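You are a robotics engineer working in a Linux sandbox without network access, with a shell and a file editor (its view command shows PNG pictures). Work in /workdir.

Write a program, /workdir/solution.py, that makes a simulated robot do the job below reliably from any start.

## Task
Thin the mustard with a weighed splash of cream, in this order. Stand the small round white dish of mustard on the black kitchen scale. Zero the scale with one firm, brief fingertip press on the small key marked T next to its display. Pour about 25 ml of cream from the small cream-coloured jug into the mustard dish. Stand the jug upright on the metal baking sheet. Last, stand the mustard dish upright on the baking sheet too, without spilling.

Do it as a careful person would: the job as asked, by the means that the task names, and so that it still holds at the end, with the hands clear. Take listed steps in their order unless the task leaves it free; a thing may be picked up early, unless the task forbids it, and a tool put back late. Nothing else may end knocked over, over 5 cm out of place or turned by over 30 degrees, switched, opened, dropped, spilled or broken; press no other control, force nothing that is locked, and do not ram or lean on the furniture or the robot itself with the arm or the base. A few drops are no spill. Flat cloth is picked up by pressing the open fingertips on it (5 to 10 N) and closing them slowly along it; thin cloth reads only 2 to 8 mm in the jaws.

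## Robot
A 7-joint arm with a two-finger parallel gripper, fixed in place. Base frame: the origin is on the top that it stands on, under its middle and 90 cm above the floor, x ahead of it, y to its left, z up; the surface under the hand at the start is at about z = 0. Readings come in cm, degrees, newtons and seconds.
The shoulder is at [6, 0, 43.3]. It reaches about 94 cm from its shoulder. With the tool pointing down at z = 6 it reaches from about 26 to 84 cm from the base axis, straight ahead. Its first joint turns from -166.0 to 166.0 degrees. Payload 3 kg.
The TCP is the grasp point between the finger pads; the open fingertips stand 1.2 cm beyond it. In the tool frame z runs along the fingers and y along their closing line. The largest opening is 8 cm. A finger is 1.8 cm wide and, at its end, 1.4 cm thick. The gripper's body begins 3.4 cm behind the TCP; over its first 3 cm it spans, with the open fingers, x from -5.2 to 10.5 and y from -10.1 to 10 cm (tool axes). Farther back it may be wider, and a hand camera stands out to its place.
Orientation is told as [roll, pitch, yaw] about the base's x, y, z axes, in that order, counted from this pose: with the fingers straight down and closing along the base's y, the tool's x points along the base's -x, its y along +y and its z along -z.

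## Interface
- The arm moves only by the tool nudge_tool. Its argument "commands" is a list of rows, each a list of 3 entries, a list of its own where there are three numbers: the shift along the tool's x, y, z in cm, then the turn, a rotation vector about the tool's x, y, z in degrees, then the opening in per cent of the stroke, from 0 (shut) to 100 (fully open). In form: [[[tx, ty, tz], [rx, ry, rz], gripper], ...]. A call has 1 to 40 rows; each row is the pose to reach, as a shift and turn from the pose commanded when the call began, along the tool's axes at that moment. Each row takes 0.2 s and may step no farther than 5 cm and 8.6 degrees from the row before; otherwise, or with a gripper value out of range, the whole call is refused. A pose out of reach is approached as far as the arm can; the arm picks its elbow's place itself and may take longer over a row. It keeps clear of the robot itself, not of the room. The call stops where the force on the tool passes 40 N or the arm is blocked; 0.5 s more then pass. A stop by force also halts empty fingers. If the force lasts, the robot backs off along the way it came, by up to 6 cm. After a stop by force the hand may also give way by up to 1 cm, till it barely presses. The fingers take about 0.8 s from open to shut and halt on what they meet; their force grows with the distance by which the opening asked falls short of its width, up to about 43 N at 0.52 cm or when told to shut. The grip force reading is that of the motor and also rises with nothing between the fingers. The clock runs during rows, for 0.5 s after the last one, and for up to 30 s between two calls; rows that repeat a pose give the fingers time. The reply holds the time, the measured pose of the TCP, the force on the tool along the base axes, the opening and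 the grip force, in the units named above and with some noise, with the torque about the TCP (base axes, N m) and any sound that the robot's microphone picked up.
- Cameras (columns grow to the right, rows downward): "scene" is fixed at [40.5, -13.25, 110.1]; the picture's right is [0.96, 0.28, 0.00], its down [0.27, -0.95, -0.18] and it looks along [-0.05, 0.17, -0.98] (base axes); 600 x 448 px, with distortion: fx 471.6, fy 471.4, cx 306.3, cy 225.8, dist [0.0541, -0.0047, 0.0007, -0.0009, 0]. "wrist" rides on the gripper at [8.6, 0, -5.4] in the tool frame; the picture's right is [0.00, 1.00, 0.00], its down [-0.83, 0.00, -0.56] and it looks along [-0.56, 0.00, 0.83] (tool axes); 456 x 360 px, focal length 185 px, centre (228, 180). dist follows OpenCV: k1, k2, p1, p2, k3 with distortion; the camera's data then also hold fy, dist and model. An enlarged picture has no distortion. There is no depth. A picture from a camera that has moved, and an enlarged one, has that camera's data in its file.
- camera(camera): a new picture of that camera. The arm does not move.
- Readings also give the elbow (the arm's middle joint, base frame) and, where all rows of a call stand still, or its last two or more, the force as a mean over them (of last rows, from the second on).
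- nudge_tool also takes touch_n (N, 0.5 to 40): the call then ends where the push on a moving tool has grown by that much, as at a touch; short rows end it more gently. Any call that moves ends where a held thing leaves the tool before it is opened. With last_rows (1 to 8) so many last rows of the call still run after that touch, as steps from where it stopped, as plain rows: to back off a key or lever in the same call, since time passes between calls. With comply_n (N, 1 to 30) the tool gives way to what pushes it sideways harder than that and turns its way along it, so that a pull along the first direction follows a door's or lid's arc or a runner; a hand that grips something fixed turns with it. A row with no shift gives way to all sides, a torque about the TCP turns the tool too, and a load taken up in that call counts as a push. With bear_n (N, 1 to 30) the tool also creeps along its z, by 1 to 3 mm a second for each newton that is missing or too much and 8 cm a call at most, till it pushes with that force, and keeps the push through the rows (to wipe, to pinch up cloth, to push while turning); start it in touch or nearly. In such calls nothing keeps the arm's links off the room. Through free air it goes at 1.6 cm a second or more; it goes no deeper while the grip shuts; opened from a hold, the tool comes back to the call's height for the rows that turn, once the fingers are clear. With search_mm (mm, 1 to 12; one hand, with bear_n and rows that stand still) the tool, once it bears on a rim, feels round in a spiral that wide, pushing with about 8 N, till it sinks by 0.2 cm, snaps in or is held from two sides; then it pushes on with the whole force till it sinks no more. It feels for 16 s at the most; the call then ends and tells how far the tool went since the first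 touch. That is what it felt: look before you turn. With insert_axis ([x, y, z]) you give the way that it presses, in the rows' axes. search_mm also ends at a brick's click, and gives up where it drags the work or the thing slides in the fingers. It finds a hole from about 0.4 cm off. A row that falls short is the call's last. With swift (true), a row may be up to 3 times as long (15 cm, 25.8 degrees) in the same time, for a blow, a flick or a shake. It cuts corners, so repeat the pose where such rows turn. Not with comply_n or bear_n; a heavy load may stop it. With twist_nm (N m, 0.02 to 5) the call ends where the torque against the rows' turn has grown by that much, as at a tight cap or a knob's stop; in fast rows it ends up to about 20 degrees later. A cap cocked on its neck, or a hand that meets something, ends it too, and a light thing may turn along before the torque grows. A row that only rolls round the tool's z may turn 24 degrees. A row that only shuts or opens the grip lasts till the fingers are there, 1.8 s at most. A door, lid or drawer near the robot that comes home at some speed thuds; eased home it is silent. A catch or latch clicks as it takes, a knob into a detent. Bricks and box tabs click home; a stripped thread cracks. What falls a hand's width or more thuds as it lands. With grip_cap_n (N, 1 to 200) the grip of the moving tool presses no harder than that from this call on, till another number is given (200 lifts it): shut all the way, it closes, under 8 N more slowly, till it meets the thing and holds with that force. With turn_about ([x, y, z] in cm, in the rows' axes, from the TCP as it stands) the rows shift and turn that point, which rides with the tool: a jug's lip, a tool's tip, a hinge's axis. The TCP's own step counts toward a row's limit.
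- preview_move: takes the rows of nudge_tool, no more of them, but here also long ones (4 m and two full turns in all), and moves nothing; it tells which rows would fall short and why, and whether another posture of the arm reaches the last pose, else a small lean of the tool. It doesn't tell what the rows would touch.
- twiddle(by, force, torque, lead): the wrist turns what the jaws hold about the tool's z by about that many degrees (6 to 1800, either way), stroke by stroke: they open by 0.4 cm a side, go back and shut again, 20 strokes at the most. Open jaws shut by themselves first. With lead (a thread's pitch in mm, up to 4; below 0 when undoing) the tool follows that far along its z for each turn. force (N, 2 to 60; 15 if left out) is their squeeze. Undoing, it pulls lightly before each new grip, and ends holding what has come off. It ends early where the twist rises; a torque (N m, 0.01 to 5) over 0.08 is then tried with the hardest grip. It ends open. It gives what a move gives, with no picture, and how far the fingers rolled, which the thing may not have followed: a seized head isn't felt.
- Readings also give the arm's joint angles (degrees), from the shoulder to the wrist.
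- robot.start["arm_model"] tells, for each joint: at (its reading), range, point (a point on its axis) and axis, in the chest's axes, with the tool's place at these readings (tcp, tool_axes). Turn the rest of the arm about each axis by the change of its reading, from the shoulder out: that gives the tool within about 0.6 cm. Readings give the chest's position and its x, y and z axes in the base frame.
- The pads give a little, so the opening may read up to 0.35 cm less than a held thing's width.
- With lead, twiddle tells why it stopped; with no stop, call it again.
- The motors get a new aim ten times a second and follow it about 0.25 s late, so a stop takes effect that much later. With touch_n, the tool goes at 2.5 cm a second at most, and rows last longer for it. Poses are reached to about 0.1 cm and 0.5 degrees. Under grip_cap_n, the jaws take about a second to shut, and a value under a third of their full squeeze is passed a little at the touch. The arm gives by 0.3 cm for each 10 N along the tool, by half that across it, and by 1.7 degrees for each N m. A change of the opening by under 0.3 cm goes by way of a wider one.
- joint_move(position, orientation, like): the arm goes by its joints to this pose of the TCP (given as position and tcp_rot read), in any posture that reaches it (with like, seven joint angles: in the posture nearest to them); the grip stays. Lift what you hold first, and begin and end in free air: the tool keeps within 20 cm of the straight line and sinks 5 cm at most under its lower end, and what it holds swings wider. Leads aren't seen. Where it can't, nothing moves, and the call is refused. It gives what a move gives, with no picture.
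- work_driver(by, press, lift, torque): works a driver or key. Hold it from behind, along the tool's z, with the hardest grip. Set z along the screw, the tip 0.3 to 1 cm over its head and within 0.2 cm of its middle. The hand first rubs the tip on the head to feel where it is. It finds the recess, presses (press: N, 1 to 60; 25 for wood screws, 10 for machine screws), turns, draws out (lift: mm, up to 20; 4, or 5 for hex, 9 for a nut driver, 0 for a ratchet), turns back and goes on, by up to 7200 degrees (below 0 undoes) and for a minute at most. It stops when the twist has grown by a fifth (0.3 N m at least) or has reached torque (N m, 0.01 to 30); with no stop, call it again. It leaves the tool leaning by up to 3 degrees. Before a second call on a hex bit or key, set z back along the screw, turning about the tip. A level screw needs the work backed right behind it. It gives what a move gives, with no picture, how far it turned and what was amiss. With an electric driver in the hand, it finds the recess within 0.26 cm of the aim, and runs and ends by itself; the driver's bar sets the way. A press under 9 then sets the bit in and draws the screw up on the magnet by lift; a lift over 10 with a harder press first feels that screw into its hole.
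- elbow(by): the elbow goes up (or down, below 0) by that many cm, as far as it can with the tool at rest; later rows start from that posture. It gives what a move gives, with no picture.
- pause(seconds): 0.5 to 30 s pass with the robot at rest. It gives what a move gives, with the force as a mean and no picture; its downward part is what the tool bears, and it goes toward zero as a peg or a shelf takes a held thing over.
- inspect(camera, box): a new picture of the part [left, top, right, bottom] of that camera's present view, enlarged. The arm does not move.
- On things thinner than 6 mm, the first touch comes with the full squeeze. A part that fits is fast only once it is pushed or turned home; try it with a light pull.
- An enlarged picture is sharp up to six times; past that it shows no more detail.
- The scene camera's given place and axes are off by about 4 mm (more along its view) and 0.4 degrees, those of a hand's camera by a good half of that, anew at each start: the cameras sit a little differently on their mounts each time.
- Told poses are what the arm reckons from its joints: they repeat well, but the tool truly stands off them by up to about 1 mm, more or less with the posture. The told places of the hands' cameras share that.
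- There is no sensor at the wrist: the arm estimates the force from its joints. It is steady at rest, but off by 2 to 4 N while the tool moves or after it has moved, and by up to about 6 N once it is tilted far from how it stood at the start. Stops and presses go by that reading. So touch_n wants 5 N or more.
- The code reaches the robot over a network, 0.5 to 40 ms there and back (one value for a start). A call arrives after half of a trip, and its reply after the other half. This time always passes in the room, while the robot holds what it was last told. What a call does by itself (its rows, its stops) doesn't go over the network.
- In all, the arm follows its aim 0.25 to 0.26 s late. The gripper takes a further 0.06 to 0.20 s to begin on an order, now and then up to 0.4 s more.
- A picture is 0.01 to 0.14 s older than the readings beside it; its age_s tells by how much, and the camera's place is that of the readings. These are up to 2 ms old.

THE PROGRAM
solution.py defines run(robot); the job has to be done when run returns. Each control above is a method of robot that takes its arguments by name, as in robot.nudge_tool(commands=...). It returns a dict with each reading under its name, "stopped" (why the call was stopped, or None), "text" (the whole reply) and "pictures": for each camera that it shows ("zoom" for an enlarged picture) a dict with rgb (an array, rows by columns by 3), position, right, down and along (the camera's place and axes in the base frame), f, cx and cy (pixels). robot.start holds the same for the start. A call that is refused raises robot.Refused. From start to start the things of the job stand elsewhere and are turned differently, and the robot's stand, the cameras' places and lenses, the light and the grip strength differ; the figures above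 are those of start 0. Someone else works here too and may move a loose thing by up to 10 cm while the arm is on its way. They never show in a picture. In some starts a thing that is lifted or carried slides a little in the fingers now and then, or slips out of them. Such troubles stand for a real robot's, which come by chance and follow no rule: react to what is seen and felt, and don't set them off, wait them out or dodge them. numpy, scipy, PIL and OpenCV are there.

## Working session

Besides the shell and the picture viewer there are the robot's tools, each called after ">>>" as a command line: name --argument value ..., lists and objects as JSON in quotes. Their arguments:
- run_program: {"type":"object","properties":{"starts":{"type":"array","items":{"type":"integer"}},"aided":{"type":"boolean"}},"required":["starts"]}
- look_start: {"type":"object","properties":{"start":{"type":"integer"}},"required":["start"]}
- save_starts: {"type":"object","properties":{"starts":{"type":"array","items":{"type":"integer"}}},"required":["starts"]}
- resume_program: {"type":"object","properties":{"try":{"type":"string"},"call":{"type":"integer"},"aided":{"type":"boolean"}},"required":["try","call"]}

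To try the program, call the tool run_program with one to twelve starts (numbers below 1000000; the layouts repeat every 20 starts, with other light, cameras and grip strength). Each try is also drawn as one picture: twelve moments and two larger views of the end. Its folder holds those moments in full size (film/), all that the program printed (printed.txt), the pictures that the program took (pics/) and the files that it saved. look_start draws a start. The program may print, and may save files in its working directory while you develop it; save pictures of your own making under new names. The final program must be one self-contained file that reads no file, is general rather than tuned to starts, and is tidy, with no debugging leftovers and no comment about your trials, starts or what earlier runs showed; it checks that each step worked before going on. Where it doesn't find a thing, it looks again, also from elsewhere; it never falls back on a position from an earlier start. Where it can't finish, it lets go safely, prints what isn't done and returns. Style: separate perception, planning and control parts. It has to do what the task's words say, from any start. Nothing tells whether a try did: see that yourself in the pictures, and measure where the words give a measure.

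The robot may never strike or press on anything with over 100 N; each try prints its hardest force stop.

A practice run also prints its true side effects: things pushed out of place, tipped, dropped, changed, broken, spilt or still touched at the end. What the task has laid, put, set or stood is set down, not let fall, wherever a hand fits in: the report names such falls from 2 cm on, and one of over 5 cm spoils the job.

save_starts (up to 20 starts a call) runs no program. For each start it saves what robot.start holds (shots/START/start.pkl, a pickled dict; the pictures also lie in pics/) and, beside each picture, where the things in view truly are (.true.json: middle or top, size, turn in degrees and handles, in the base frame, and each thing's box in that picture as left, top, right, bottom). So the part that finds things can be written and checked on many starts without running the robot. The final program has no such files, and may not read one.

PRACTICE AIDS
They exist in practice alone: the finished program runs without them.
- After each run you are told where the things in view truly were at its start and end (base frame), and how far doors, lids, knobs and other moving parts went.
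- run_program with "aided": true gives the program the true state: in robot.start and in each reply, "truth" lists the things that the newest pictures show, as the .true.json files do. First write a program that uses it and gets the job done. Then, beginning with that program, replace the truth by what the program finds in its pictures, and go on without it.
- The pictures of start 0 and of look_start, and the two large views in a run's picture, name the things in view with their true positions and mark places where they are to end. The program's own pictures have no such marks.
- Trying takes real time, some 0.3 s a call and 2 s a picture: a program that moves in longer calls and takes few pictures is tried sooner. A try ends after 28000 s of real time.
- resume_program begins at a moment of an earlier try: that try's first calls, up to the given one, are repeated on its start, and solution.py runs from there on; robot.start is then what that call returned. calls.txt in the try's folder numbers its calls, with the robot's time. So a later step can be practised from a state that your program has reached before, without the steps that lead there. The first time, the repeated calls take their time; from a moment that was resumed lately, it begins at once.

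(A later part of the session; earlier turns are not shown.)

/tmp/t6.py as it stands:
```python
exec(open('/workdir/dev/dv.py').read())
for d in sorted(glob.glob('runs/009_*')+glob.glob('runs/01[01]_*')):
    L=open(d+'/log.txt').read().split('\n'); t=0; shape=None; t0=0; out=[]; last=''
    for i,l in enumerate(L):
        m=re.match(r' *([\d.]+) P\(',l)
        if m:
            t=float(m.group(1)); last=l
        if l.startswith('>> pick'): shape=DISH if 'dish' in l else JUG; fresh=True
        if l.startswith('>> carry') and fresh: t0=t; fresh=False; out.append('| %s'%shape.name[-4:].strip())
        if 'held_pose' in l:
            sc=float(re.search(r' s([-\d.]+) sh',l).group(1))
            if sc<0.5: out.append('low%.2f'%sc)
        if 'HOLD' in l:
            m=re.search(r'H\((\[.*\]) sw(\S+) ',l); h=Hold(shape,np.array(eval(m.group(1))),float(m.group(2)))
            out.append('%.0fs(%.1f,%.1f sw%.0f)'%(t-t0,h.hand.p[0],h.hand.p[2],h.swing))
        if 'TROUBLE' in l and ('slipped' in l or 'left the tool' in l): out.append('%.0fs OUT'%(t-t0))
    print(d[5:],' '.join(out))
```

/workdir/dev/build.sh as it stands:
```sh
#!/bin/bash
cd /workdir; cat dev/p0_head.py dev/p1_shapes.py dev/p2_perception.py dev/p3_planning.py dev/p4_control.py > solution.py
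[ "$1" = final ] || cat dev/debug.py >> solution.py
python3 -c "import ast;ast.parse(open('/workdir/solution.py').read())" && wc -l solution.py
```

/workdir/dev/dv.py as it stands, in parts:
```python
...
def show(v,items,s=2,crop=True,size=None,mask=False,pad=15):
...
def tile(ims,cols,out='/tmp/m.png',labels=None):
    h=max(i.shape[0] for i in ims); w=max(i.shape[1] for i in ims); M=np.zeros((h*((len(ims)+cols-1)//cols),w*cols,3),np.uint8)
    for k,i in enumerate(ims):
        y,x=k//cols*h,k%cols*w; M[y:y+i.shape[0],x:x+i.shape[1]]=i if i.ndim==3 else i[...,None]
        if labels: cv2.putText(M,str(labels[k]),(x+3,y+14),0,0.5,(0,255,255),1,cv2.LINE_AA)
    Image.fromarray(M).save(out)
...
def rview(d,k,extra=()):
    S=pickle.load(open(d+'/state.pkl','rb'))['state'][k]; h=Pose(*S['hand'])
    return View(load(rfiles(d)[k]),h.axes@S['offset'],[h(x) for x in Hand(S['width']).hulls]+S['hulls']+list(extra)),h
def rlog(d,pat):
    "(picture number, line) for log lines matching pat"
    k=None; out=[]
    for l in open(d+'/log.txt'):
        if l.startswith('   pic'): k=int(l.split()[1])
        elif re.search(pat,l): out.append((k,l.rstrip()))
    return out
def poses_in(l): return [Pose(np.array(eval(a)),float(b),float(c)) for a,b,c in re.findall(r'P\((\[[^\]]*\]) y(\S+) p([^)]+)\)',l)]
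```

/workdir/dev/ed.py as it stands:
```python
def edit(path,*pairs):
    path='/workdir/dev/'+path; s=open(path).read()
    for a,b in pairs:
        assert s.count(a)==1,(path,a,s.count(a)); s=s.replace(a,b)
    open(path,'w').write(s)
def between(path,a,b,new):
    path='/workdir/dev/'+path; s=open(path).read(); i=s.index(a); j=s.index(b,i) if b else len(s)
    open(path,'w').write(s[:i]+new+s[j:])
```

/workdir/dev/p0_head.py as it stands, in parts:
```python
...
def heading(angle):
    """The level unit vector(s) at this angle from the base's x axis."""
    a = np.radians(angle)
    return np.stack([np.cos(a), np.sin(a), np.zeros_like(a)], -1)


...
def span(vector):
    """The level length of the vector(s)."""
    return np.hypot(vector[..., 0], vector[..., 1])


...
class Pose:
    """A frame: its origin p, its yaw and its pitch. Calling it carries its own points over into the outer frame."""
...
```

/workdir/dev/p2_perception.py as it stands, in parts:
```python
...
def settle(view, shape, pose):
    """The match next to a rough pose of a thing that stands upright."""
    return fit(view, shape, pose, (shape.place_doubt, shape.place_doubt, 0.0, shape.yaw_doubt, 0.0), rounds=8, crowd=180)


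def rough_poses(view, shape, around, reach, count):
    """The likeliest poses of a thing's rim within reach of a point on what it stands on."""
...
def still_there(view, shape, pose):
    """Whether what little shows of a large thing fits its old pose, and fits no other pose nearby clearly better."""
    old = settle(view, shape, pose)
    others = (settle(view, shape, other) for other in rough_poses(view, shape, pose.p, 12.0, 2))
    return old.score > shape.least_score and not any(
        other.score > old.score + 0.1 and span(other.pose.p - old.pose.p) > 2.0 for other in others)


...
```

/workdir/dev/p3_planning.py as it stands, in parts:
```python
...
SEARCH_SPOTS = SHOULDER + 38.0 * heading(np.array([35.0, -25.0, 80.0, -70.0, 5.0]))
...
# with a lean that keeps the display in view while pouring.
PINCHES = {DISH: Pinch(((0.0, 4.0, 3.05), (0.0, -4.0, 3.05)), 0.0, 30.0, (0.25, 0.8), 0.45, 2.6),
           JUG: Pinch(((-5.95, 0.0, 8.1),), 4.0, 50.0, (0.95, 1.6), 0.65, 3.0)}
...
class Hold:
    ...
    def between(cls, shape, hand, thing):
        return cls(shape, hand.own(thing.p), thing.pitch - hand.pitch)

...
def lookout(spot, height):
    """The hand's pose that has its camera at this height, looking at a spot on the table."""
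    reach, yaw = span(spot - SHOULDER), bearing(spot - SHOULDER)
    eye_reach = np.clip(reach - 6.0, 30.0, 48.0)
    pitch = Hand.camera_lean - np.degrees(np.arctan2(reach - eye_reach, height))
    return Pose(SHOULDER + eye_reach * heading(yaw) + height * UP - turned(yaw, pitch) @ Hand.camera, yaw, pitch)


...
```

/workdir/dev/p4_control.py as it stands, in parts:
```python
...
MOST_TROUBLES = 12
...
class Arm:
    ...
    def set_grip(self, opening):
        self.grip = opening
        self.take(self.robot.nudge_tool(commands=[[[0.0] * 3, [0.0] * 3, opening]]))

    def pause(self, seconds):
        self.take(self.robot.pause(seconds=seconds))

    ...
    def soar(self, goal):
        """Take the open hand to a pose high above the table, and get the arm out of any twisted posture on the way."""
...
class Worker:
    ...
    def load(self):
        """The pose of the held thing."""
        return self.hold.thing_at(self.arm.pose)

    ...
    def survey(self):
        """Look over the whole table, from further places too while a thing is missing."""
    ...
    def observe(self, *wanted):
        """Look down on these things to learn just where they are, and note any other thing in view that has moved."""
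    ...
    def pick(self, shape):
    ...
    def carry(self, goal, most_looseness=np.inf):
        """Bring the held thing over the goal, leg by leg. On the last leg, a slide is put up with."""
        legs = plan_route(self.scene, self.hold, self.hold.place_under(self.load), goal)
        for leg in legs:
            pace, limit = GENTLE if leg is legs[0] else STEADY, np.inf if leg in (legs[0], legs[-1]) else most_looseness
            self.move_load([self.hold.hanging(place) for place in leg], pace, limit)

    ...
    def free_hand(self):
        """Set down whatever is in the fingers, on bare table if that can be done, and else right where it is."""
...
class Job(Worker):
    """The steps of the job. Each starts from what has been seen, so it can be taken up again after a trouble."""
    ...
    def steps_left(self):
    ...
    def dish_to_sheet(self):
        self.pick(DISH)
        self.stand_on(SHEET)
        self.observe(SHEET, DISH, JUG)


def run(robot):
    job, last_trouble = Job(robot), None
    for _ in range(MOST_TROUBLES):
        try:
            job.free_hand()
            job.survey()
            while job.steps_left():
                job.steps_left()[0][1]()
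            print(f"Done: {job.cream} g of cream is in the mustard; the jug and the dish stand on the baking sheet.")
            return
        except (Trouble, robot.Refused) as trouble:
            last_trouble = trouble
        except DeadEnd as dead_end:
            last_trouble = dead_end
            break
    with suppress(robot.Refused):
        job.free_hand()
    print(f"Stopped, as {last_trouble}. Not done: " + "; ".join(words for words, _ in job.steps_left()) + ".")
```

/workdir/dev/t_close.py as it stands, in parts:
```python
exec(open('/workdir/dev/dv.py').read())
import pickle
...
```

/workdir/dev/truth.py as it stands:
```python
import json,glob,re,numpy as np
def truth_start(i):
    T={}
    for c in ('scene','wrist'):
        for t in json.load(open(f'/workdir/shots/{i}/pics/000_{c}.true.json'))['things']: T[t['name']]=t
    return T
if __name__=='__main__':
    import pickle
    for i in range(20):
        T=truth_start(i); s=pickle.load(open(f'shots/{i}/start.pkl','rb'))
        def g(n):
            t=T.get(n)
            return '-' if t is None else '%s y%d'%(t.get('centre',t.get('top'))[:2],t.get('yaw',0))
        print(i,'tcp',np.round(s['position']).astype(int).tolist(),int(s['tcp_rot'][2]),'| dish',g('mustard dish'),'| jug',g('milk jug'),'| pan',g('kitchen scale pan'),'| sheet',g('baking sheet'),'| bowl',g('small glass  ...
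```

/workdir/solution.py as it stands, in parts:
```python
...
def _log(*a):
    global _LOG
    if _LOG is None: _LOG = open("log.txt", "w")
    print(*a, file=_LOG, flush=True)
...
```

View /tmp/m.png

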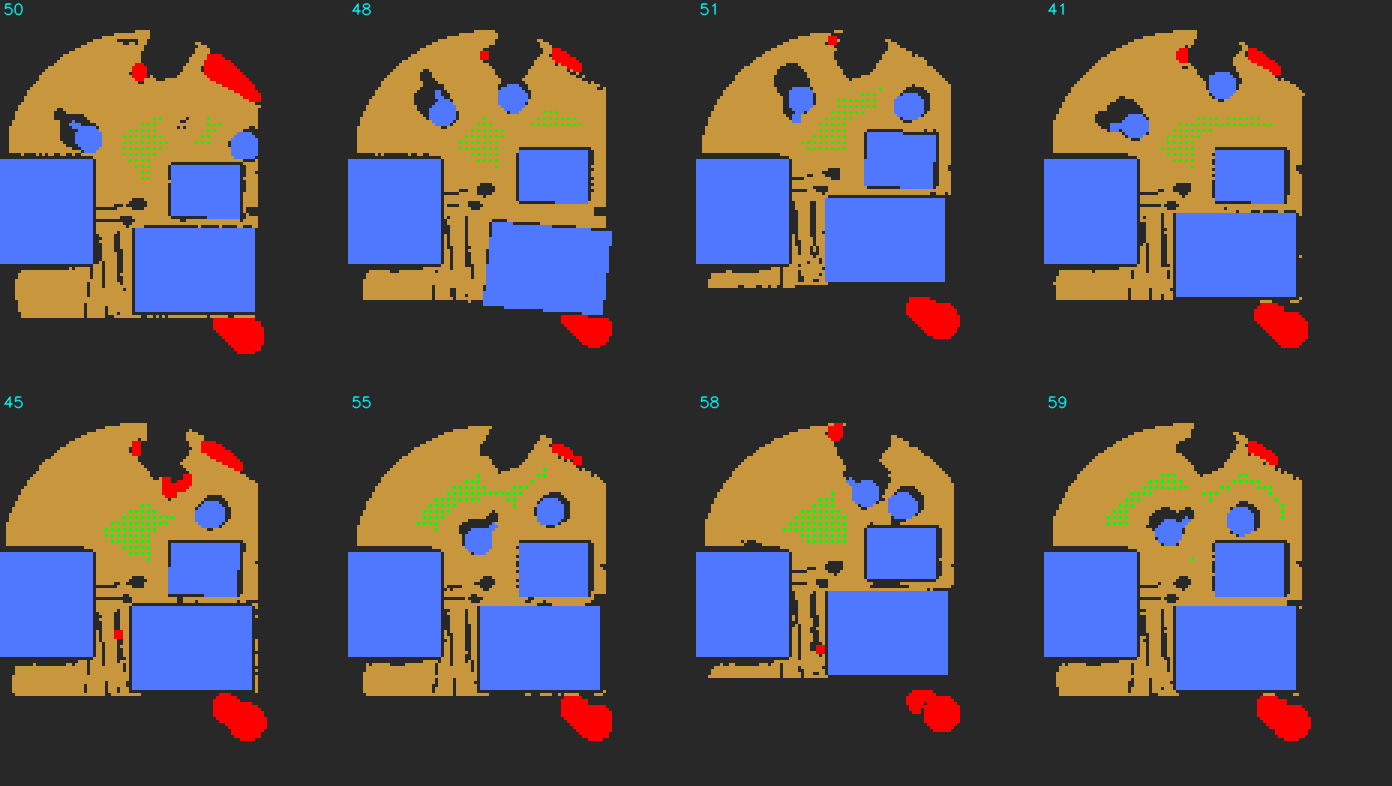

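>>> run_program --starts '[50,45,57,58,26,44]'

```text
start 50: the program ran to its end; ended at 336 s after 191 calls; force stops 0; side effects: none; picture: runs/016_start50/film.png
truly, at the start (base frame, cm): mustard dish middle [65.8, 27.0, 1.6], turned -93.0 degrees; kitchen scale pan top [54.8, 12.0, 1.8], turned -90.0 degrees; kitchen scale tare button middle [44.4, 6.5, 1.9], slid to -0.0 (shut 0.0, open 0.2); milk jug middle [13.0, 30.6, 5.0], turned 138.0 degrees; baking sheet top [48.5, -14.5, 0.4], turned 0.0 degrees; small glass bowl middle [31.4, 50.8, 2.3], turned -90.0 degrees; rectangular dish middle [27.3, 70.3, 3.4], turned -90.0 degrees; zucchini stick middle [61.9, 51.0, 1.9], turned -110.0 degrees
truly, at the end (base frame, cm): mustard dish middle [40.5, -14.6, 2.0], turned -99.0 degrees; kitchen scale pan top [54.8, 12.0, 1.8], turned -90.0 degrees; kitchen scale tare button middle [44.4, 6.5, 1.9], slid to -0.0 (shut 0.0, open 0.2); milk jug middle [55.5, -11.7, 5.4], turned 177.0 degrees; baking sheet top [48.5, -14.5, 0.4], turned 0.0 degrees; baking sheet middle [48.5, -14.5, 0.9], turned 0.0 degrees; whisk middle [25.0, -15.5, 2.7], turned -87.0 degrees; kitchen scale middle [53.0, 12.0, 0.9], turned -90.0 degrees; tongs middle [18.9, -16.2, 1.5], turned -92.0 degrees; teaspoon middle [22.5, 2.0, 0.7], turned -2.0 degrees; spoon middle [24.5, 6.5, 0.9], turned 6.0 degrees
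truly, parts that move: kitchen scale tare button slides from 0 (shut) to 2 (open) mm: -0 at the start, -0 to -0 on the way, -0 at the end
trouble: carry the mustard dish slipped out of the fingers
trouble: carry the mustard dish slipped out of the fingers
Done: 25 g of cream is in the mustard; the jug and the dish stand on the baking sheet.

start 45: the program ran to its end; ended at 242 s after 152 calls; force stops 0; side effects: none; picture: runs/016_start45/film.png
truly, at the start (base frame, cm): mustard dish middle [54.2, 35.0, 1.6], turned -177.0 degrees; kitchen scale pan top [54.8, 17.0, 1.8], turned -90.0 degrees; kitchen scale tare button middle [44.4, 11.5, 1.9], slid to -0.0 (shut 0.0, open 0.2); milk jug middle [40.7, 43.2, 5.0], turned 134.0 degrees; baking sheet top [48.5, -9.5, 0.4], turned 0.0 degrees; kitchen scale middle [53.0, 17.0, 0.9], turned -90.0 degrees; spoon middle [24.5, 11.5, 0.9], turned 6.0 degrees; zucchini stick middle [61.9, 56.0, 1.9], turned -110.0 degrees; small glass bowl middle [31.4, 55.8, 2.3], turned -90.0 degrees; zucchini stick middle [70.9, 49.8, 1.9], turned -116.0 degrees; teaspoon middle [22.5, 7.0, 0.7], turned -2.0 degrees; zucchini stick middle [72.5, 52.8, 1.8], turned -117.0 degrees; zucchini stick middle [63.4, 60.3, 2.1], turned -106.0 degrees
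truly, at the end (base frame, cm): mustard dish middle [40.4, -9.6, 2.0], turned 156.0 degrees; kitchen scale pan top [54.8, 17.0, 1.8], turned -90.0 degrees; kitchen scale tare button middle [44.4, 11.5, 1.9], slid to -0.0 (shut 0.0, open 0.2); milk jug middle [55.0, -7.9, 5.4], turned -122.0 degrees; baking sheet top [48.5, -9.5, 0.4], turned 0.0 degrees; baking sheet middle [48.5, -9.5, 0.9], turned 0.0 degrees; whisk middle [25.0, -10.5, 2.7], turned -87.0 degrees; kitchen scale middle [53.0, 17.0, 0.9], turned -90.0 degrees; tongs middle [18.9, -11.2, 1.5], turned -92.0 degrees; teaspoon middle [22.5, 7.0, 0.7], turned -2.0 degrees; spoon middle [24.5, 11.5, 0.9], turned 6.0 degrees
truly, parts that move: kitchen scale tare button slides from 0 (shut) to 2 (open) mm: -0 at the start, -0 to -0 on the way, -0 at the end
Done: 26 g of cream is in the mustard; the jug and the dish stand on the baking sheet.

start 57: the program ran to its end; ended at 372 s after 208 calls; force stops 0; side effects: none; picture: runs/016_start57/film.png
truly, at the start (base frame, cm): mustard dish middle [54.0, 8.7, 1.6], turned 105.0 degrees; kitchen scale pan top [54.3, -23.2, 1.8], turned -135.0 degrees; kitchen scale tare button middle [43.1, -19.7, 1.9], slid to -0.0 (shut 0.0, open 0.2); milk jug middle [45.5, -2.8, 5.0], turned 120.0 degrees; baking sheet top [31.1, -37.5, 0.4], turned -45.0 degrees; baking sheet middle [31.1, -37.5, 0.9], turned -45.0 degrees; whisk middle [13.8, -21.6, 2.7], turned -132.0 degrees; tongs middle [9.0, -17.7, 1.5], turned -137.0 degrees; teaspoon middle [24.4, -7.4, 0.7], turned -47.0 degrees
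truly, at the end (base frame, cm): mustard dish middle [25.4, -32.0, 2.0], turned -37.0 degrees; kitchen scale pan top [54.3, -23.2, 1.8], turned -135.0 degrees; kitchen scale tare button middle [43.1, -19.7, 1.9], slid to -0.0 (shut 0.0, open 0.2); milk jug middle [37.1, -40.9, 5.4], turned 178.0 degrees; baking sheet top [31.1, -37.5, 0.4], turned -45.0 degrees; baking sheet middle [31.1, -37.5, 0.9], turned -45.0 degrees; whisk middle [13.8, -21.6, 2.7], turned -132.0 degrees; kitchen scale middle [53.0, -21.9, 0.9], turned -135.0 degrees; tongs middle [9.0, -17.7, 1.5], turned -137.0 degrees; teaspoon middle [24.4, -7.4, 0.7], turned -47.0 degrees; spoon middle [29.0, -5.7, 0.9], turned -39.0 degrees
truly, parts that move: kitchen scale tare button slides from 0 (shut) to 2 (open) mm: -0 at the start, -0 to -0 on the way, -0 at the end
trouble: stand_on the baking sheet is not where it was
trouble: carry the mustard dish slipped out of the fingers
Done: 25 g of cream is in the mustard; the jug and the dish stand on the baking sheet.

start 58: the program ran to its end; ended at 240 s after 156 calls; force stops 0; side effects: none; picture: runs/016_start58/film.png
truly, at the start (base frame, cm): mustard dish middle [53.6, 38.3, 1.6], turned 156.0 degrees; kitchen scale pan top [54.8, 22.0, 1.8], turned -90.0 degrees; kitchen scale tare button middle [44.4, 16.5, 1.9], slid to -0.0 (shut 0.0, open 0.2); milk jug middle [39.9, 43.1, 5.0], turned 137.0 degrees; baking sheet top [48.5, -4.5, 0.4], turned 0.0 degrees; baking sheet middle [48.5, -4.5, 0.9], turned 0.0 degrees; kitchen scale middle [53.0, 22.0, 0.9], turned -90.0 degrees; whisk middle [25.0, -5.5, 2.7], turned -87.0 degrees; spoon middle [24.5, 16.5, 0.9], turned 6.0 degrees; teaspoon middle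 [22.5, 12.0, 0.7], turned -2.0 degrees
truly, at the end (base frame, cm): mustard dish middle [41.1, -4.6, 2.0], turned 127.0 degrees; kitchen scale pan top [54.8, 22.0, 1.8], turned -90.0 degrees; kitchen scale tare button middle [44.4, 16.5, 1.9], slid to -0.0 (shut 0.0, open 0.2); milk jug middle [55.2, -3.2, 5.4], turned -122.0 degrees; baking sheet top [48.5, -4.5, 0.4], turned 0.0 degrees; baking sheet middle [48.5, -4.5, 0.9], turned 0.0 degrees; whisk middle [25.0, -5.5, 2.7], turned -87.0 degrees; kitchen scale middle [53.0, 22.0, 0.9], turned -90.0 degrees; tongs middle [18.9, -6.2, 1.5], turned -92.0 degrees; teaspoon middle [22.5, 12.0, 0.7], turned -2.0 degrees; spoon middle [24.5, 16.5, 0.9], turned 6.0 degrees
truly, parts that move: kitchen scale tare button slides from 0 (shut) to 2 (open) mm: -0 at the start, -0 to -0 on the way, -0 at the end
Done: 25 g of cream is in the mustard; the jug and the dish stand on the baking sheet.

start 26: the program ran to its end; ended at 289 s after 174 calls; force stops 0; side effects: none; picture: runs/016_start26/film.png
truly, at the start (base frame, cm): mustard dish middle [56.3, -8.6, 1.6], turned 167.0 degrees; kitchen scale pan top [50.8, -26.7, 1.8], turned -135.0 degrees; kitchen scale tare button middle [39.5, -23.3, 1.9], slid to -0.0 (shut 0.0, open 0.2); milk jug middle [25.0, 14.5, 5.0], turned 108.0 degrees; baking sheet top [27.6, -41.0, 0.4], turned -45.0 degrees; small glass bowl middle [61.7, 17.3, 2.3], turned -135.0 degrees; rectangular dish middle [72.5, 34.0, 3.4], turned -135.0 degrees; spoon middle [25.5, -9.2, 0.9], turned -39.0 degrees
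truly, at the end (base frame, cm): mustard dish middle [21.9, -35.2, 2.0], turned 169.0 degrees; kitchen scale pan top [50.8, -26.7, 1.8], turned -135.0 degrees; kitchen scale tare button middle [39.5, -23.3, 1.9], slid to -0.0 (shut 0.0, open 0.2); milk jug middle [33.6, -44.6, 5.4], turned -167.0 degrees; baking sheet top [27.6, -41.0, 0.4], turned -45.0 degrees; baking sheet middle [27.6, -41.0, 0.9], turned -45.0 degrees; whisk middle [10.3, -25.1, 2.7], turned -132.0 degrees; kitchen scale middle [49.5, -25.4, 0.9], turned -135.0 degrees; tongs middle [5.5, -21.3, 1.5], turned -137.0 degrees; teaspoon middle [20.9, -11.0, 0.7], turned -47.0 degrees; spoon middle [25.5, -9.2, 0.9], turned -39.0 degrees
truly, parts that move: kitchen scale tare button slides from 0 (shut) to 2 (open) mm: -0 at the start, -0 to -0 on the way, -0 at the end
trouble: carry stopped in row 11: the held thing left the tool; the commanded pose is now the measured one
Done: 25 g of cream is in the mustard; the jug and the dish stand on the baking sheet.

start 44: the program ran to its end; ended at 258 s after 159 calls; force stops 0; side effects: none; picture: runs/016_start44/film.png
truly, at the start (base frame, cm): mustard dish middle [36.5, 44.3, 1.6], turned 72.0 degrees; kitchen scale pan top [54.8, 17.0, 1.8], turned -90.0 degrees; kitchen scale tare button middle [44.4, 11.5, 1.9], slid to -0.0 (shut 0.0, open 0.2); milk jug middle [14.6, 45.4, 5.0], turned 125.0 degrees; baking sheet top [48.5, -9.5, 0.4], turned 0.0 degrees; kitchen scale middle [53.0, 17.0, 0.9], turned -90.0 degrees; spoon middle [24.5, 11.5, 0.9], turned 6.0 degrees; teaspoon middle [22.5, 7.0, 0.7], turned -2.0 degrees; baking sheet middle [48.5, -9.5, 0.9], turned 0.0 degrees; whisk middle [25.0, -10.5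, 2.7], turned -87.0 degrees
truly, at the end (base frame, cm): mustard dish middle [40.4, -9.4, 2.0], turned 39.0 degrees; kitchen scale pan top [54.8, 17.0, 1.8], turned -90.0 degrees; kitchen scale tare button middle [44.4, 11.5, 1.9], slid to -0.0 (shut 0.0, open 0.2); milk jug middle [55.0, -7.9, 5.4], turned -122.0 degrees; baking sheet top [48.5, -9.5, 0.4], turned 0.0 degrees; baking sheet middle [48.5, -9.5, 0.9], turned 0.0 degrees; whisk middle [25.0, -10.5, 2.7], turned -87.0 degrees; kitchen scale middle [53.0, 17.0, 0.9], turned -90.0 degrees; tongs middle [18.9, -11.2, 1.5], turned -92.0 degrees; teaspoon middle [22.5, 7.0, 0.7], turned -2.0 degrees; spoon middle [24.5, 11.5, 0.9], turned 6.0 degrees
truly, parts that move: kitchen scale tare button slides from 0 (shut) to 2 (open) mm: -0 at the start, -0 to -0 on the way, -0 at the end
Done: 25 g of cream is in the mustard; the jug and the dish stand on the baking sheet.
```

```bash
cd /workdir; sed -i "s#glob.glob('runs/009_\*')+glob.glob('runs/01\[01\]_\*')#glob.glob('runs/'+sys.argv[1]+'_*')#" /tmp/t6.py; python3 /tmp/t6.py 016; grep -h gripped_pose runs/016_*/log.txt | sed 's/.*view //' | cut -c1-130; dev/lg 016_start57 '>> jug_to_sheet' 40; grep -h -o " g[0-9]* " runs/016_start50/log.txt | sort | uniq -c | sort -rn | head -4
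```

```text
016_start26 | dish | jug 16s(-5.7,8.2 sw7) | dish 5s OUT | dish
016_start44 | dish | jug 18s(-5.9,8.3 sw3) 36s(-5.5,8.0 sw3) 88s(-5.5,8.2 sw0) low0.49 | dish
016_start45 | dish | jug low0.40 7s(-5.8,7.5 sw6) 11s(-5.8,8.2 sw4) 14s(-5.7,8.2 sw8) | dish
016_start50 | dish 2s OUT | dish | jug 6s(-5.4,7.9 sw27) | dish 2s OUT | dish
016_start57 | dish | jug | dish | dish 5s OUT | dish
016_start58 | dish | jug | dish
mustard dish P([56.3, -8.6, 0.0] y-20 p0) -> M(P([56.2, -8.5, 0.1] y-23 p0) s0.93 sh0.77)
jug P([25.5, 12.8, 0.0] y-72 p0) -> M(P([25.4, 12.9, 0.1] y-72 p0) s0.75 sh0.51)
mustard dish P([52.1, -28.1, 1.8] y-30 p0) -> M(P([52.1, -28.0, 1.9] y-28 p0) s0.90 sh0.80)
mustard dish P([43.3, -27.3, 1.8] y-30 p0) -> M(P([43.2, -27.1, 1.9] y-35 p0) s0.91 sh0.78)
mustard dish P([36.5, 44.3, 0.0] y30 p0) -> M(P([36.5, 44.2, 0.2] y28 p0) s0.87 sh0.78)
jug P([15.7, 43.9, 0.0] y304 p0) -> M(P([15.5, 44.0, 0.1] y304 p0) s0.73 sh0.48)
mustard dish P([56.6, 16.6, 1.8] y20 p0) -> M(P([56.3, 16.7, 2.0] y23 p0) s0.85 sh0.80)
mustard dish P([54.3, 35.1, 0.0] y150 p0) -> M(P([54.5, 35.2, 0.2] y153 p0) s0.78 sh0.78)
jug P([42.1, 41.8, 0.0] y-46 p0) -> M(P([42.0, 41.8, -0.0] y-45 p0) s0.66 sh0.42)
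mustard dish P([56.6, 16.8, 1.8] y20 p0) -> M(P([56.5, 16.9, 2.0] y19 p0) s0.90 sh0.79)
mustard dish P([65.8, 27.0, 0.0] y20 p0) -> M(P([65.7, 26.9, 0.2] y21 p0) s0.93 sh0.80)
mustard dish P([66.2, 24.5, 0.0] y20 p0) -> M(P([66.2, 24.3, 0.1] y19 p0) s0.95 sh0.77)
jug P([14.4, 29.3, 0.0] y-43 p0) -> M(P([14.2, 29.4, 0.1] y-43 p0) s0.80 sh0.48)
mustard dish P([56.8, 11.9, 1.8] y10 p0) -> M(P([56.7, 11.8, 1.9] y11 p0) s0.92 sh0.77)
mustard dish P([56.8, 11.7, 1.8] y10 p0) -> M(P([56.7, 11.6, 1.9] y10 p0) s0.94 sh0.77)
mustard dish P([54.0, 8.7, 0.0] y210 p0) -> M(P([54.1, 8.9, 0.2] y209 p0) s0.94 sh0.79)
jug P([46.5, -4.6, 0.0] y-61 p0) -> M(P([46.3, -4.4, 0.1] y-61 p0) s0.78 sh0.55)
mustard dish P([55.4, -25.1, 1.8] y-20 p0) -> M(P([55.4, -25.0, 2.0] y-20 p0) s0.93 sh0.79)
mustard dish P([48.1, -0.2, 0.0] y10 p0) -> M(P([47.9, -0.1, 0.2] y10 p0) s0.88 sh0.80)
mustard dish P([43.4, -10.1, 0.0] y-10 p0) -> M(P([43.3, -9.9, 0.2] y-10 p0) s0.90 sh0.81)
mustard dish P([53.6, 38.3, 0.0] y70 p0) -> M(P([53.6, 38.1, 0.1] y70 p0) s0.96 sh0.78)
jug P([41.3, 41.8, 0.0] y-43 p0) -> M(P([41.2, 41.9, 0.1] y-44 p0) s0.88 sh0.49)
mustard dish P([56.6, 21.7, 1.8] y30 p0) -> M(P([56.5, 21.8, 1.9] y31 p0) s0.93 sh0.77)
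>> jug_to_sheet
>> stand_on baking sheet
      plan_place Scene H([5.16, -0.12, -8.44] sw4.2 L0.00) P([43.1, -28.1, 4.4] y13 p0) array(6, 3) -> P([38.8, -41.1, 0.4] y-2 p0)
>> carry P([38.8, -41.1, 0.4] y-2 p0) inf
 199.2 P([37.4, -29.3, 12.9] y13 p-4) w1.27 g21 q [-66, 23, 17, 149, -20, 8, -44] F [0, 1, -3]  
 202.5 P([33.1, -40.8, 12.8] y-2 p-4) w1.27 g21 q [-75, 27, 15, 138, -14, 13, -46] F [1, 0, -1]  
      still_there view baking sheet P([31.1, -37.6, 0.0] y135 p0) -> True
>> set_down P([38.8, -41.1, 0.4] y-2 p0)
 205.9 P([33.1, -40.8, 9.7] y-2 p-4) w1.27 g21 q [-72, 32, 12, 137, -16, 10, -45] F [0, 1, -1]  
 208.9 P([33.1, -40.9, 8.6] y-2 p-5) w1.27 g21 q [-72, 34, 11, 136, -16, 8, -45] F [-1, 0, -2] stopped in row 8: the force on the tool changed by as much as was aske
>> release
 210.7 P([33.1, -40.9, 8.6] y-2 p-5) w3.97 g0 q [-72, 34, 11, 136, -16, 8, -45] F [-1, 0, 2]  
 212.2 P([33.1, -40.8, 13.5] y-2 p-4) w3.97 g0 q [-76, 26, 16, 139, -14, 14, -47] F [0, 0, 1]  
>> observe baking sheet jug
 215.8 P([30.7, -37.0, 29.4] y-56 p25) w7.97 g0 q [-66, 8, 10, 128, -1, 69, 1] F [2, -1, 0]  
>> dish_to_sheet
>> pick mustard dish
>> observe mustard dish
 221.3 P([53.9, -24.4, 29.5] y-27 p24) w7.97 g0 q [-49, 23, 24, 108, -8, 75, 6] F [0, 0, 1]  
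      plan_grasp Scene mustard dish -> [H([0.0, -4.0, -3.05] sw0.0 L0.00) P([55.2, -25.1, 1.8] y-20 p0)]
 225.8 P([56.5, -21.4, 13.5] y-20 p0) w2.45 g0 q [-43, 33, 18, 125, -23, 25, 13] F [0, 0, 4]  
>> confirm mustard dish P([55.2, -25.1, 1.8] y-20 p0)
      close_match view mustard dish P([55.2, -25.1, 1.8] y-20 p0) -> M(P([55.4, -25.1, 1.8] y-20 p0) s0.70 sh1.00)
 226.9 P([56.8, -21.3, 13.5] y-20 p0) w2.45 g0 q [-43, 33, 18, 124, -23, 26, 14] F [0, 0, 2]  
 231.4 P([56.8, -21.3, 4.9] y-20 p0) w2.45 g0 q [-38, 45, 12, 119, -27, 18, 16] F [1, 0, 2]  
 232.5 P([56.8, -21.3, 4.9] y-20 p-0) w0.56 g21 q [-37, 45, 11, 119, -27, 17, 17] F [0, 1, 2]  
      gripped_pose view mustard dish P([55.4, -25.1, 1.8] y-20 p0) -> M(P([55.4, -25.0, 2.0] y-20 p0) s0.93 sh0.79)
>> stand_on baking sheet
      plan_place Scene H([-0.11, -3.95, -2.9] sw0.4 L0.00) P([55.4, -25.0, 2.0] y-20 p0) array(3, 3) -> P([27.4, -29.8, 0.4] y-50 p0)
>> carry P([27.4, -29.8, 0.4] y-50 p0) inf
 234.4 P([56.8, -21.4, 7.3] y-20 p-0) w0.56 g21 q [-39, 42, 13, 121, -26, 19, 16] F [0, 0, -1]  
 237.4 P([41.8, -21.5, 7.4] y-30 p-0) w0.56 g21 q [-41, 32, 3, 146, -30, 3, 23] F [1, 0, 0]  
 240.4 P([30.5, -27.3, 7.3] y-50 p-0) w0.53 g21 q [-51, 30, -4, 154, -28, -4, 24] F [2, 2, 0]  
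      still_there view baking sheet P([30.9, -37.6, 0.0] y135 p0) -> False
!! TROUBLE stand_on the baking sheet is not where it was
>> free_hand
      plan_place Scene H([-0.11, -3.95, -2.9] sw0.4 L0.00) P([27.4, -29.8, 4.4] y-50 p0) array(60, 3) -> P([48.0, 0.0, 0.0] y-50 p0)
>> carry P([48.0, 0.0, 0.0] y-50 p0)
 243.0 P([30.5, -27.3, 7.3] y-50 p-0) w0.53 g21 q [-51, 30, -4, 154, -28, -4, 24] F [2, 2, 0]  
 245.8 P([39.8, -19.2, 7.3] y-50 p-1) w0.53 g22 q [-32, 30, -2, 151, -20, -2, 37] F [0, 1, 0]  
     51  g23 
     39  g0 
     11  g16 
      4  g24 
```

```bash
cd /workdir; cat > /tmp/t16.py <<'E'
exec(open('/workdir/dev/dv.py').read())
ims=[];lab=[]
for d in sorted(glob.glob('runs/01[016]_*')):
    for k,l in rlog(d,'still_there'):
        v,h=rview(d,k); pose=poses_in(l)[0]; shape=SHEET if 'sheet' in l else SCALE
        old=settle(v,shape,pose); others=[settle(v,shape,o) for o in rough_poses(v,shape,pose.p,12.0,2)]
        s='%s %d %s old %.2f sh%.2f d%.1f | '%(d[-2:],k,shape.name[:6],old.score,old.share,span(old.pose.p-pose.p))+' '.join('%.2f sh%.2f d%.1f'%(o.score,o.share,span(o.pose.p-pose.p)) for o in others)
        if old.score<0.7 or 'False' in l or any(o.score>old.score-0.1 and span(o.pose.p-pose.p)>2 for o in others): print(s,l[-5:])
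        if 'False' in l and '016' in d: ims+= [show(v,[(shape,m.pose)],crop=False,mask=True,s=1.5) for m in [old]+others]
tile(ims,2)
E
python3 /tmp/t16.py
```

```text
40 66 baking old 0.66 sh0.51 d0.5 | 0.50 sh0.59 d1.5 0.31 sh0.63 d5.9  True
42 8 scale old 0.86 sh0.24 d0.3 | 0.53 sh0.47 d5.5 0.39 sh0.67 d9.6 False
42 73 baking old 0.68 sh0.46 d0.1 | 0.41 sh0.57 d2.6 0.78 sh0.47 d0.2  True
43 49 baking old 0.64 sh0.64 d0.3 | 0.54 sh0.62 d0.6 0.44 sh0.51 d2.9  True
44 66 baking old 0.64 sh0.48 d1.1 | 0.49 sh0.54 d1.3 0.32 sh0.55 d6.3  True
46 62 baking old 0.68 sh0.63 d0.3 | 0.68 sh0.63 d0.3 0.47 sh0.57 d3.0  True
47 53 baking old 0.66 sh0.68 d0.2 | 0.63 sh0.69 d0.4 0.42 sh0.67 d4.6  True
47 62 baking old 0.68 sh0.34 d0.5 | 0.68 sh0.34 d0.5 0.55 sh0.29 d8.7  True
49 49 baking old 0.65 sh0.70 d0.1 | 0.65 sh0.70 d0.1 0.41 sh0.68 d3.6  True
52 60 baking old 0.69 sh0.48 d0.4 | 0.51 sh0.56 d1.7 0.69 sh0.48 d0.4  True
54 60 baking old 0.70 sh0.50 d0.7 | 0.73 sh0.48 d1.1 0.30 sh0.61 d3.1 False
57 55 baking old 0.80 sh0.44 d0.4 | 0.80 sh0.44 d0.4 0.78 sh0.48 d4.0  True
57 73 baking old 0.57 sh0.58 d0.9 | 0.57 sh0.58 d0.9 0.56 sh0.42 d5.0  True
41 65 baking old 0.67 sh0.53 d0.5 | 0.50 sh0.60 d1.5 0.38 sh0.45 d9.9  True
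45 82 baking old 0.63 sh0.48 d0.4 | 0.49 sh0.54 d1.7 0.33 sh0.54 d6.3  True
48 54 baking old 0.61 sh0.66 d0.3 | 0.61 sh0.66 d0.3 0.48 sh0.51 d3.6  True
50 92 baking old 0.54 sh0.75 d3.7 | 0.55 sh0.75 d3.6 0.39 sh0.79 d2.6 False
51 65 baking old 0.68 sh0.64 d0.5 | 0.68 sh0.64 d0.5 0.49 sh0.55 d2.9  True
55 59 baking old 0.62 sh0.47 d0.2 | 0.32 sh0.60 d3.3 0.62 sh0.47 d0.2  True
26 71 baking old 0.64 sh0.61 d0.3 | 0.64 sh0.61 d0.3 0.30 sh0.71 d5.7  True
44 65 baking old 0.66 sh0.49 d0.4 | 0.49 sh0.58 d1.6 0.31 sh0.53 d6.6  True
45 62 baking old 0.66 sh0.47 d0.3 | 0.51 sh0.52 d1.7 0.32 sh0.53 d6.9  True
57 65 baking old 0.56 sh0.52 d0.2 | 0.56 sh0.52 d0.2 0.32 sh0.60 d4.4 False
```

View /tmp/m.png

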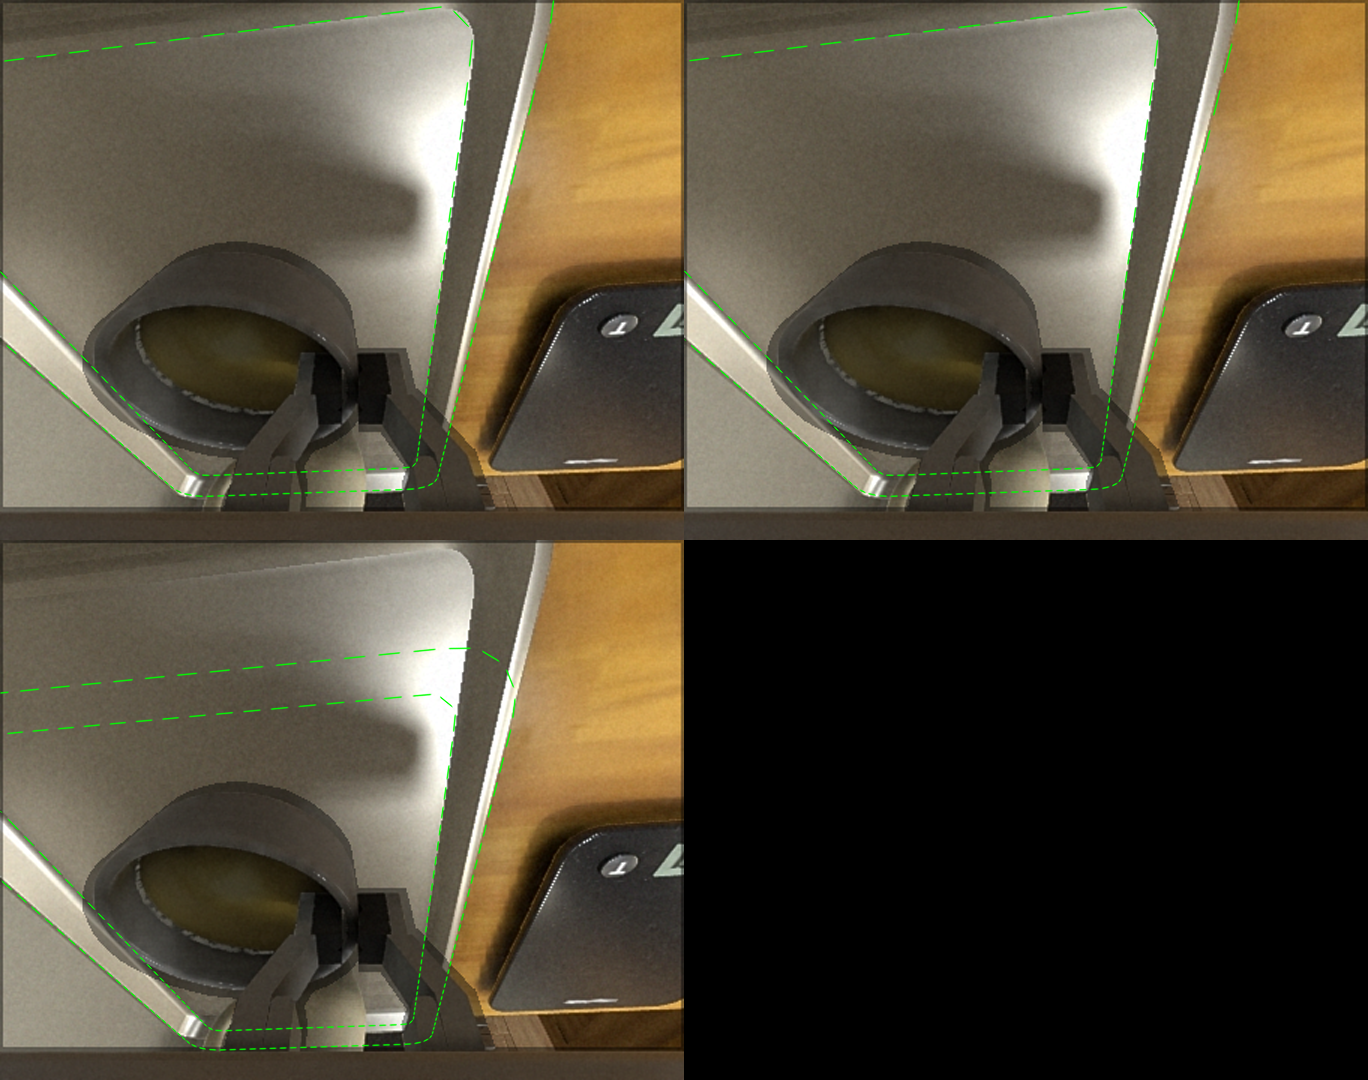

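```bash
cd /workdir; cat > /tmp/t17.py <<'E'
exec(open('/workdir/dev/dv.py').read())
from multiprocessing import Pool
def one(d):
    rng=np.random.default_rng(int(d[-2:])); out=[]
    for k,l in rlog(d,'still_there'):
        if d.endswith('011_start50') and k>80: continue
        v,h=rview(d,k); true=poses_in(l)[0]; shape=SHEET if 'sheet' in l else SCALE
        for dist in (0,0,4,7,10):
            pose=Pose(true.p+(dist or 0.25)*heading(rng.uniform(0,360)),true.yaw+(rng.uniform(-8,8) if dist else 0.3))
            old=settle(v,shape,pose); others=[settle(v,shape,o) for o in rough_poses(v,shape,pose.p,12.0,2)]
            far=[o.score for o in others if span(o.pose.p-old.pose.p)>2]
            out.append((shape is SHEET,dist,old.score,span(old.pose.p-pose.p),max(far+[0])))
    return out
with Pool(2) as P: R=np.array(sum(P.map(one,sorted(glob.glob('runs/01[16]_*'))),[]))
np.save('/tmp/t17.npy',R)
for sh in (0,1):
  for name,rule in (('now',lambda r:(r[:,2]<0.57)|(r[:,4]>r[:,2]+0.1)),('.42',lambda r:(r[:,2]<0.42)|(r[:,4]>r[:,2]+0.1)),('.45+d',lambda r:(r[:,2]<0.45)|(r[:,3]>2)|(r[:,4]>r[:,2]+0.1)),('.5+d',lambda r:(r[:,2]<0.5)|(r[:,3]>2)|(r[:,4]>r[:,2]+0.1))):
    print('sheet' if sh else 'scale',name,[ '%d:%d/%d'%(d,rule(R[(R[:,0]==sh)&(R[:,1]==d)]).sum(),((R[:,0]==sh)&(R[:,1]==d)).sum()) for d in (0,4,7,10)])
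  print(np.sort(R[(R[:,0]==sh)&(R[:,1]==0),2])[:8].round(2))
E
time python3 /tmp/t17.py
```

```text
scale now ['0:0/28', '4:12/14', '7:13/14', '10:13/14']
scale .42 ['0:0/28', '4:8/14', '7:12/14', '10:13/14']
scale .45+d ['0:0/28', '4:9/14', '7:12/14', '10:13/14']
scale .5+d ['0:0/28', '4:11/14', '7:13/14', '10:13/14']
[0.78 0.78 0.84 0.84 0.86 0.86 0.86 0.86]
sheet now ['0:2/54', '4:21/27', '7:25/27', '10:27/27']
sheet .42 ['0:0/54', '4:20/27', '7:24/27', '10:27/27']
sheet .45+d ['0:0/54', '4:24/27', '7:24/27', '10:27/27']
sheet .5+d ['0:0/54', '4:24/27', '7:25/27', '10:27/27']
[0.56 0.56 0.61 0.61 0.61 0.62 0.62 0.63]
real	1m34.974s
user	2m55.867s
sys	0m1.310s
```

```bash
cd /workdir; cat > /tmp/e5.py <<'E'
exec(open('/workdir/dev/ed.py').read())
edit('p2_perception.py',
('''    return old.score > shape.least_score and not any(
''','''    return old.score > shape.least_score - 0.08 and span(old.pose.p - pose.p) < 2.0 and not any(
'''))
edit('p3_planning.py',('(0.25, 0.8), 0.45, 2.6)','(0.25, 0.8), 0.35, 2.6)'))
between('p4_control.py','def run(robot):',None,'''    def finish(self):
        """Work through the steps, starting afresh from a look at the table after each trouble. Tells what stopped it."""
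        hitch = None
        for _ in range(MOST_TROUBLES):
            try:
                self.free_hand()
                self.survey()
                while self.steps_left():
                    self.steps_left()[0][1]()
                return None
            except (Trouble, self.arm.robot.Refused) as trouble:
                hitch = trouble
            except DeadEnd as dead_end:
                return dead_end
        return hitch


def run(robot):
    job = Job(robot)
    hitch = job.finish()
    if hitch is None:
        print(f"Done: {job.cream} g of cream is in the mustard; the jug and the dish stand on the baking sheet.")
        return
    with suppress(robot.Refused):
        job.free_hand()
    print(f"Stopped, as {hitch}. Not done: " + "; ".join(words for words, _ in job.steps_left()) + ".")
''')
edit('p4_control.py',('''        self.observe(SHEET, DISH, JUG)


    def finish''','''        self.observe(SHEET, DISH, JUG)

    def finish'''))
E
python3 /tmp/e5.py
cat > dev/exp_drop.py <<'E'


def run(robot):
    job = Job(robot); job.pressed = job.zeroed = True; job.cream = 25; arm = job.arm
    def truth():
        t = [t for t in robot.camera(camera="scene")["truth"] if "mustard dish" in t["name"]]
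        return (t[0].get("tilt"), t[0].get("centre")) if t else -1
    job.survey()
    for where in WHERE:
        job.pick(DISH)
        goal = Pose(np.array(where + (1.8,)), job.load.yaw)
        job.carry(goal)
        arm.set_grip(20.0); job.hold = None; arm.pause(1.0)
        job.free_hand(); job.survey_pose = arm.soar(lookout(SEARCH_SPOTS[2], 52.0))
        print("dropped at", where, truth()); _log("DROPPED", where)
        print("finish:", job.finish(), truth())
    _pickle.dump(dict(state=_STATE, maps=_MAPS), open("state.pkl", "wb"))
E
dev/build.sh; cat dev/exp_drop.py >> solution.py; echo "WHERE = [(44.0, 7.0), (40.5, 20.0), (52.0, 12.0), (36.0, 10.0)]" >> solution.py; dev/lg 016_start58 '>> observe baking sheet jug' 4; grep -n "camera" runs/016_start58/calls.txt | tail -14
```

```text
1312 solution.py
>> observe baking sheet jug
 195.7 P([47.7, -4.5, 29.4] y-6 p25) w7.95 g0 q [-35, 5, 29, 133, -2, 68, 2] F [-1, 1, 1]  
>> dish_to_sheet
>> pick mustard dish
124:124 188.4 s camera
128:128 195.8 s camera
131:131 204.6 s camera
133:133 209.4 s camera
137:137 216.2 s camera
139:139 218.2 s camera
141:141 220.7 s camera
143:143 223.2 s camera
145:145 225.7 s camera
146:146 226.0 s camera
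148:148 228.4 s camera
150:150 230.6 s camera
154:154 236.1 s camera
156:156 240.4 s camera
```

>>> resume_program --try "016_start58" --call 128 --aided true

```text
start 58: the program crashed; ended at 938 s after 243 calls; force stops 0; side effects: none; picture: runs/017_start58/film.png
truly, at the start (base frame, cm): mustard dish middle [53.6, 38.3, 1.6], turned 156.0 degrees; kitchen scale pan top [54.8, 22.0, 1.8], turned -90.0 degrees; kitchen scale tare button middle [44.4, 16.5, 1.9], slid to -0.0 (shut 0.0, open 0.2); milk jug middle [39.9, 43.1, 5.0], turned 137.0 degrees; baking sheet top [48.5, -4.5, 0.4], turned 0.0 degrees; baking sheet middle [48.5, -4.5, 0.9], turned 0.0 degrees; kitchen scale middle [53.0, 22.0, 0.9], turned -90.0 degrees; whisk middle [25.0, -5.5, 2.7], turned -87.0 degrees; spoon middle [24.5, 16.5, 0.9], turned 6.0 degrees; teaspoon middle [22.5, 12.0, 0.7], turned -2.0 degrees
truly, at the end (base frame, cm): mustard dish middle [52.3, 11.9, 3.4], turned 120.0 degrees; kitchen scale pan top [54.8, 22.0, 1.8], turned -90.0 degrees; kitchen scale tare button middle [44.4, 16.5, 1.9], slid to -0.0 (shut 0.0, open 0.2); milk jug middle [55.2, -3.2, 5.4], turned -122.0 degrees; baking sheet top [48.5, -4.5, 0.4], turned 0.0 degrees; kitchen scale middle [53.0, 22.0, 0.9], turned -90.0 degrees; baking sheet middle [48.5, -4.5, 0.9], turned 0.0 degrees; spoon middle [24.5, 16.5, 0.9], turned 6.0 degrees; teaspoon middle [22.5, 12.0, 0.7], turned -2.0 degrees; tongs middle [18.9, -6.2, 1.5], turned -92.0 degrees
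truly, parts that move: kitchen scale tare button slides from 0 (shut) to 2 (open) mm: -0 at the start, -0 to -0 on the way, -0 at the end
dropped at (44.0, 7.0) (17, [44.1, 6.0, 2.8])
trouble: confirm the mustard dish is not where it was
finish: None (0, [40.0, -4.7, 2.0])
dropped at (40.5, 20.0) (22, [39.7, 19.9, 2.5])
finish: None (0, [40.8, -1.6, 2.0])
dropped at (52.0, 12.0) (0, [52.1, 11.8, 3.4])
trouble: confirm the mustard dish is not where it was
trouble: confirm the mustard dish is not where it was
trouble: pick stopped in row 14: the force on the tool changed by as much as was asked; the commanded pose now lie
trouble: pick stopped in row 14: the force on the tool changed by as much as was asked; the commanded pose now lie
trouble: confirm the mustard dish is not where it was
trouble: confirm the mustard dish is not where it was
trouble: confirm the mustard dish is not where it was
trouble: confirm the mustard dish is not where it was
trouble: confirm the mustard dish is not where it was
trouble: pick stopped in row 14: the force on the tool changed by as much as was asked; the commanded pose now lie
trouble: confirm the mustard dish is not where it was
trouble: confirm the mustard dish is not where it was
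finish: the mustard dish is not where it was (0, [52.3, 11.9, 3.4])
trouble: confirm the mustard dish is not where it was
Traceback (most recent call last):
  File "solution.py", line 1322, in run
    job.pick(DISH)
    ~~~~~~~~^^^^^^
  File "solution.py", line 1274, in g
    try: r = f(*a, **k)
             ~^^^^^^^^^
  File "solution.py", line 1016, in pick
    hand = hold.hand_at(self.confirm(shape, pose))
                        ~~~~~~~~~~~~^^^^^^^^^^^^^
  File "solution.py", line 1274, in g
    try: r = f(*a, **k)
             ~^^^^^^^^^
  File "solution.py", line 1009, in confirm
    raise Trouble(f"the {shape.name} is not where it was")
<run_path>.Trouble: the mustard dish is not where it was
```

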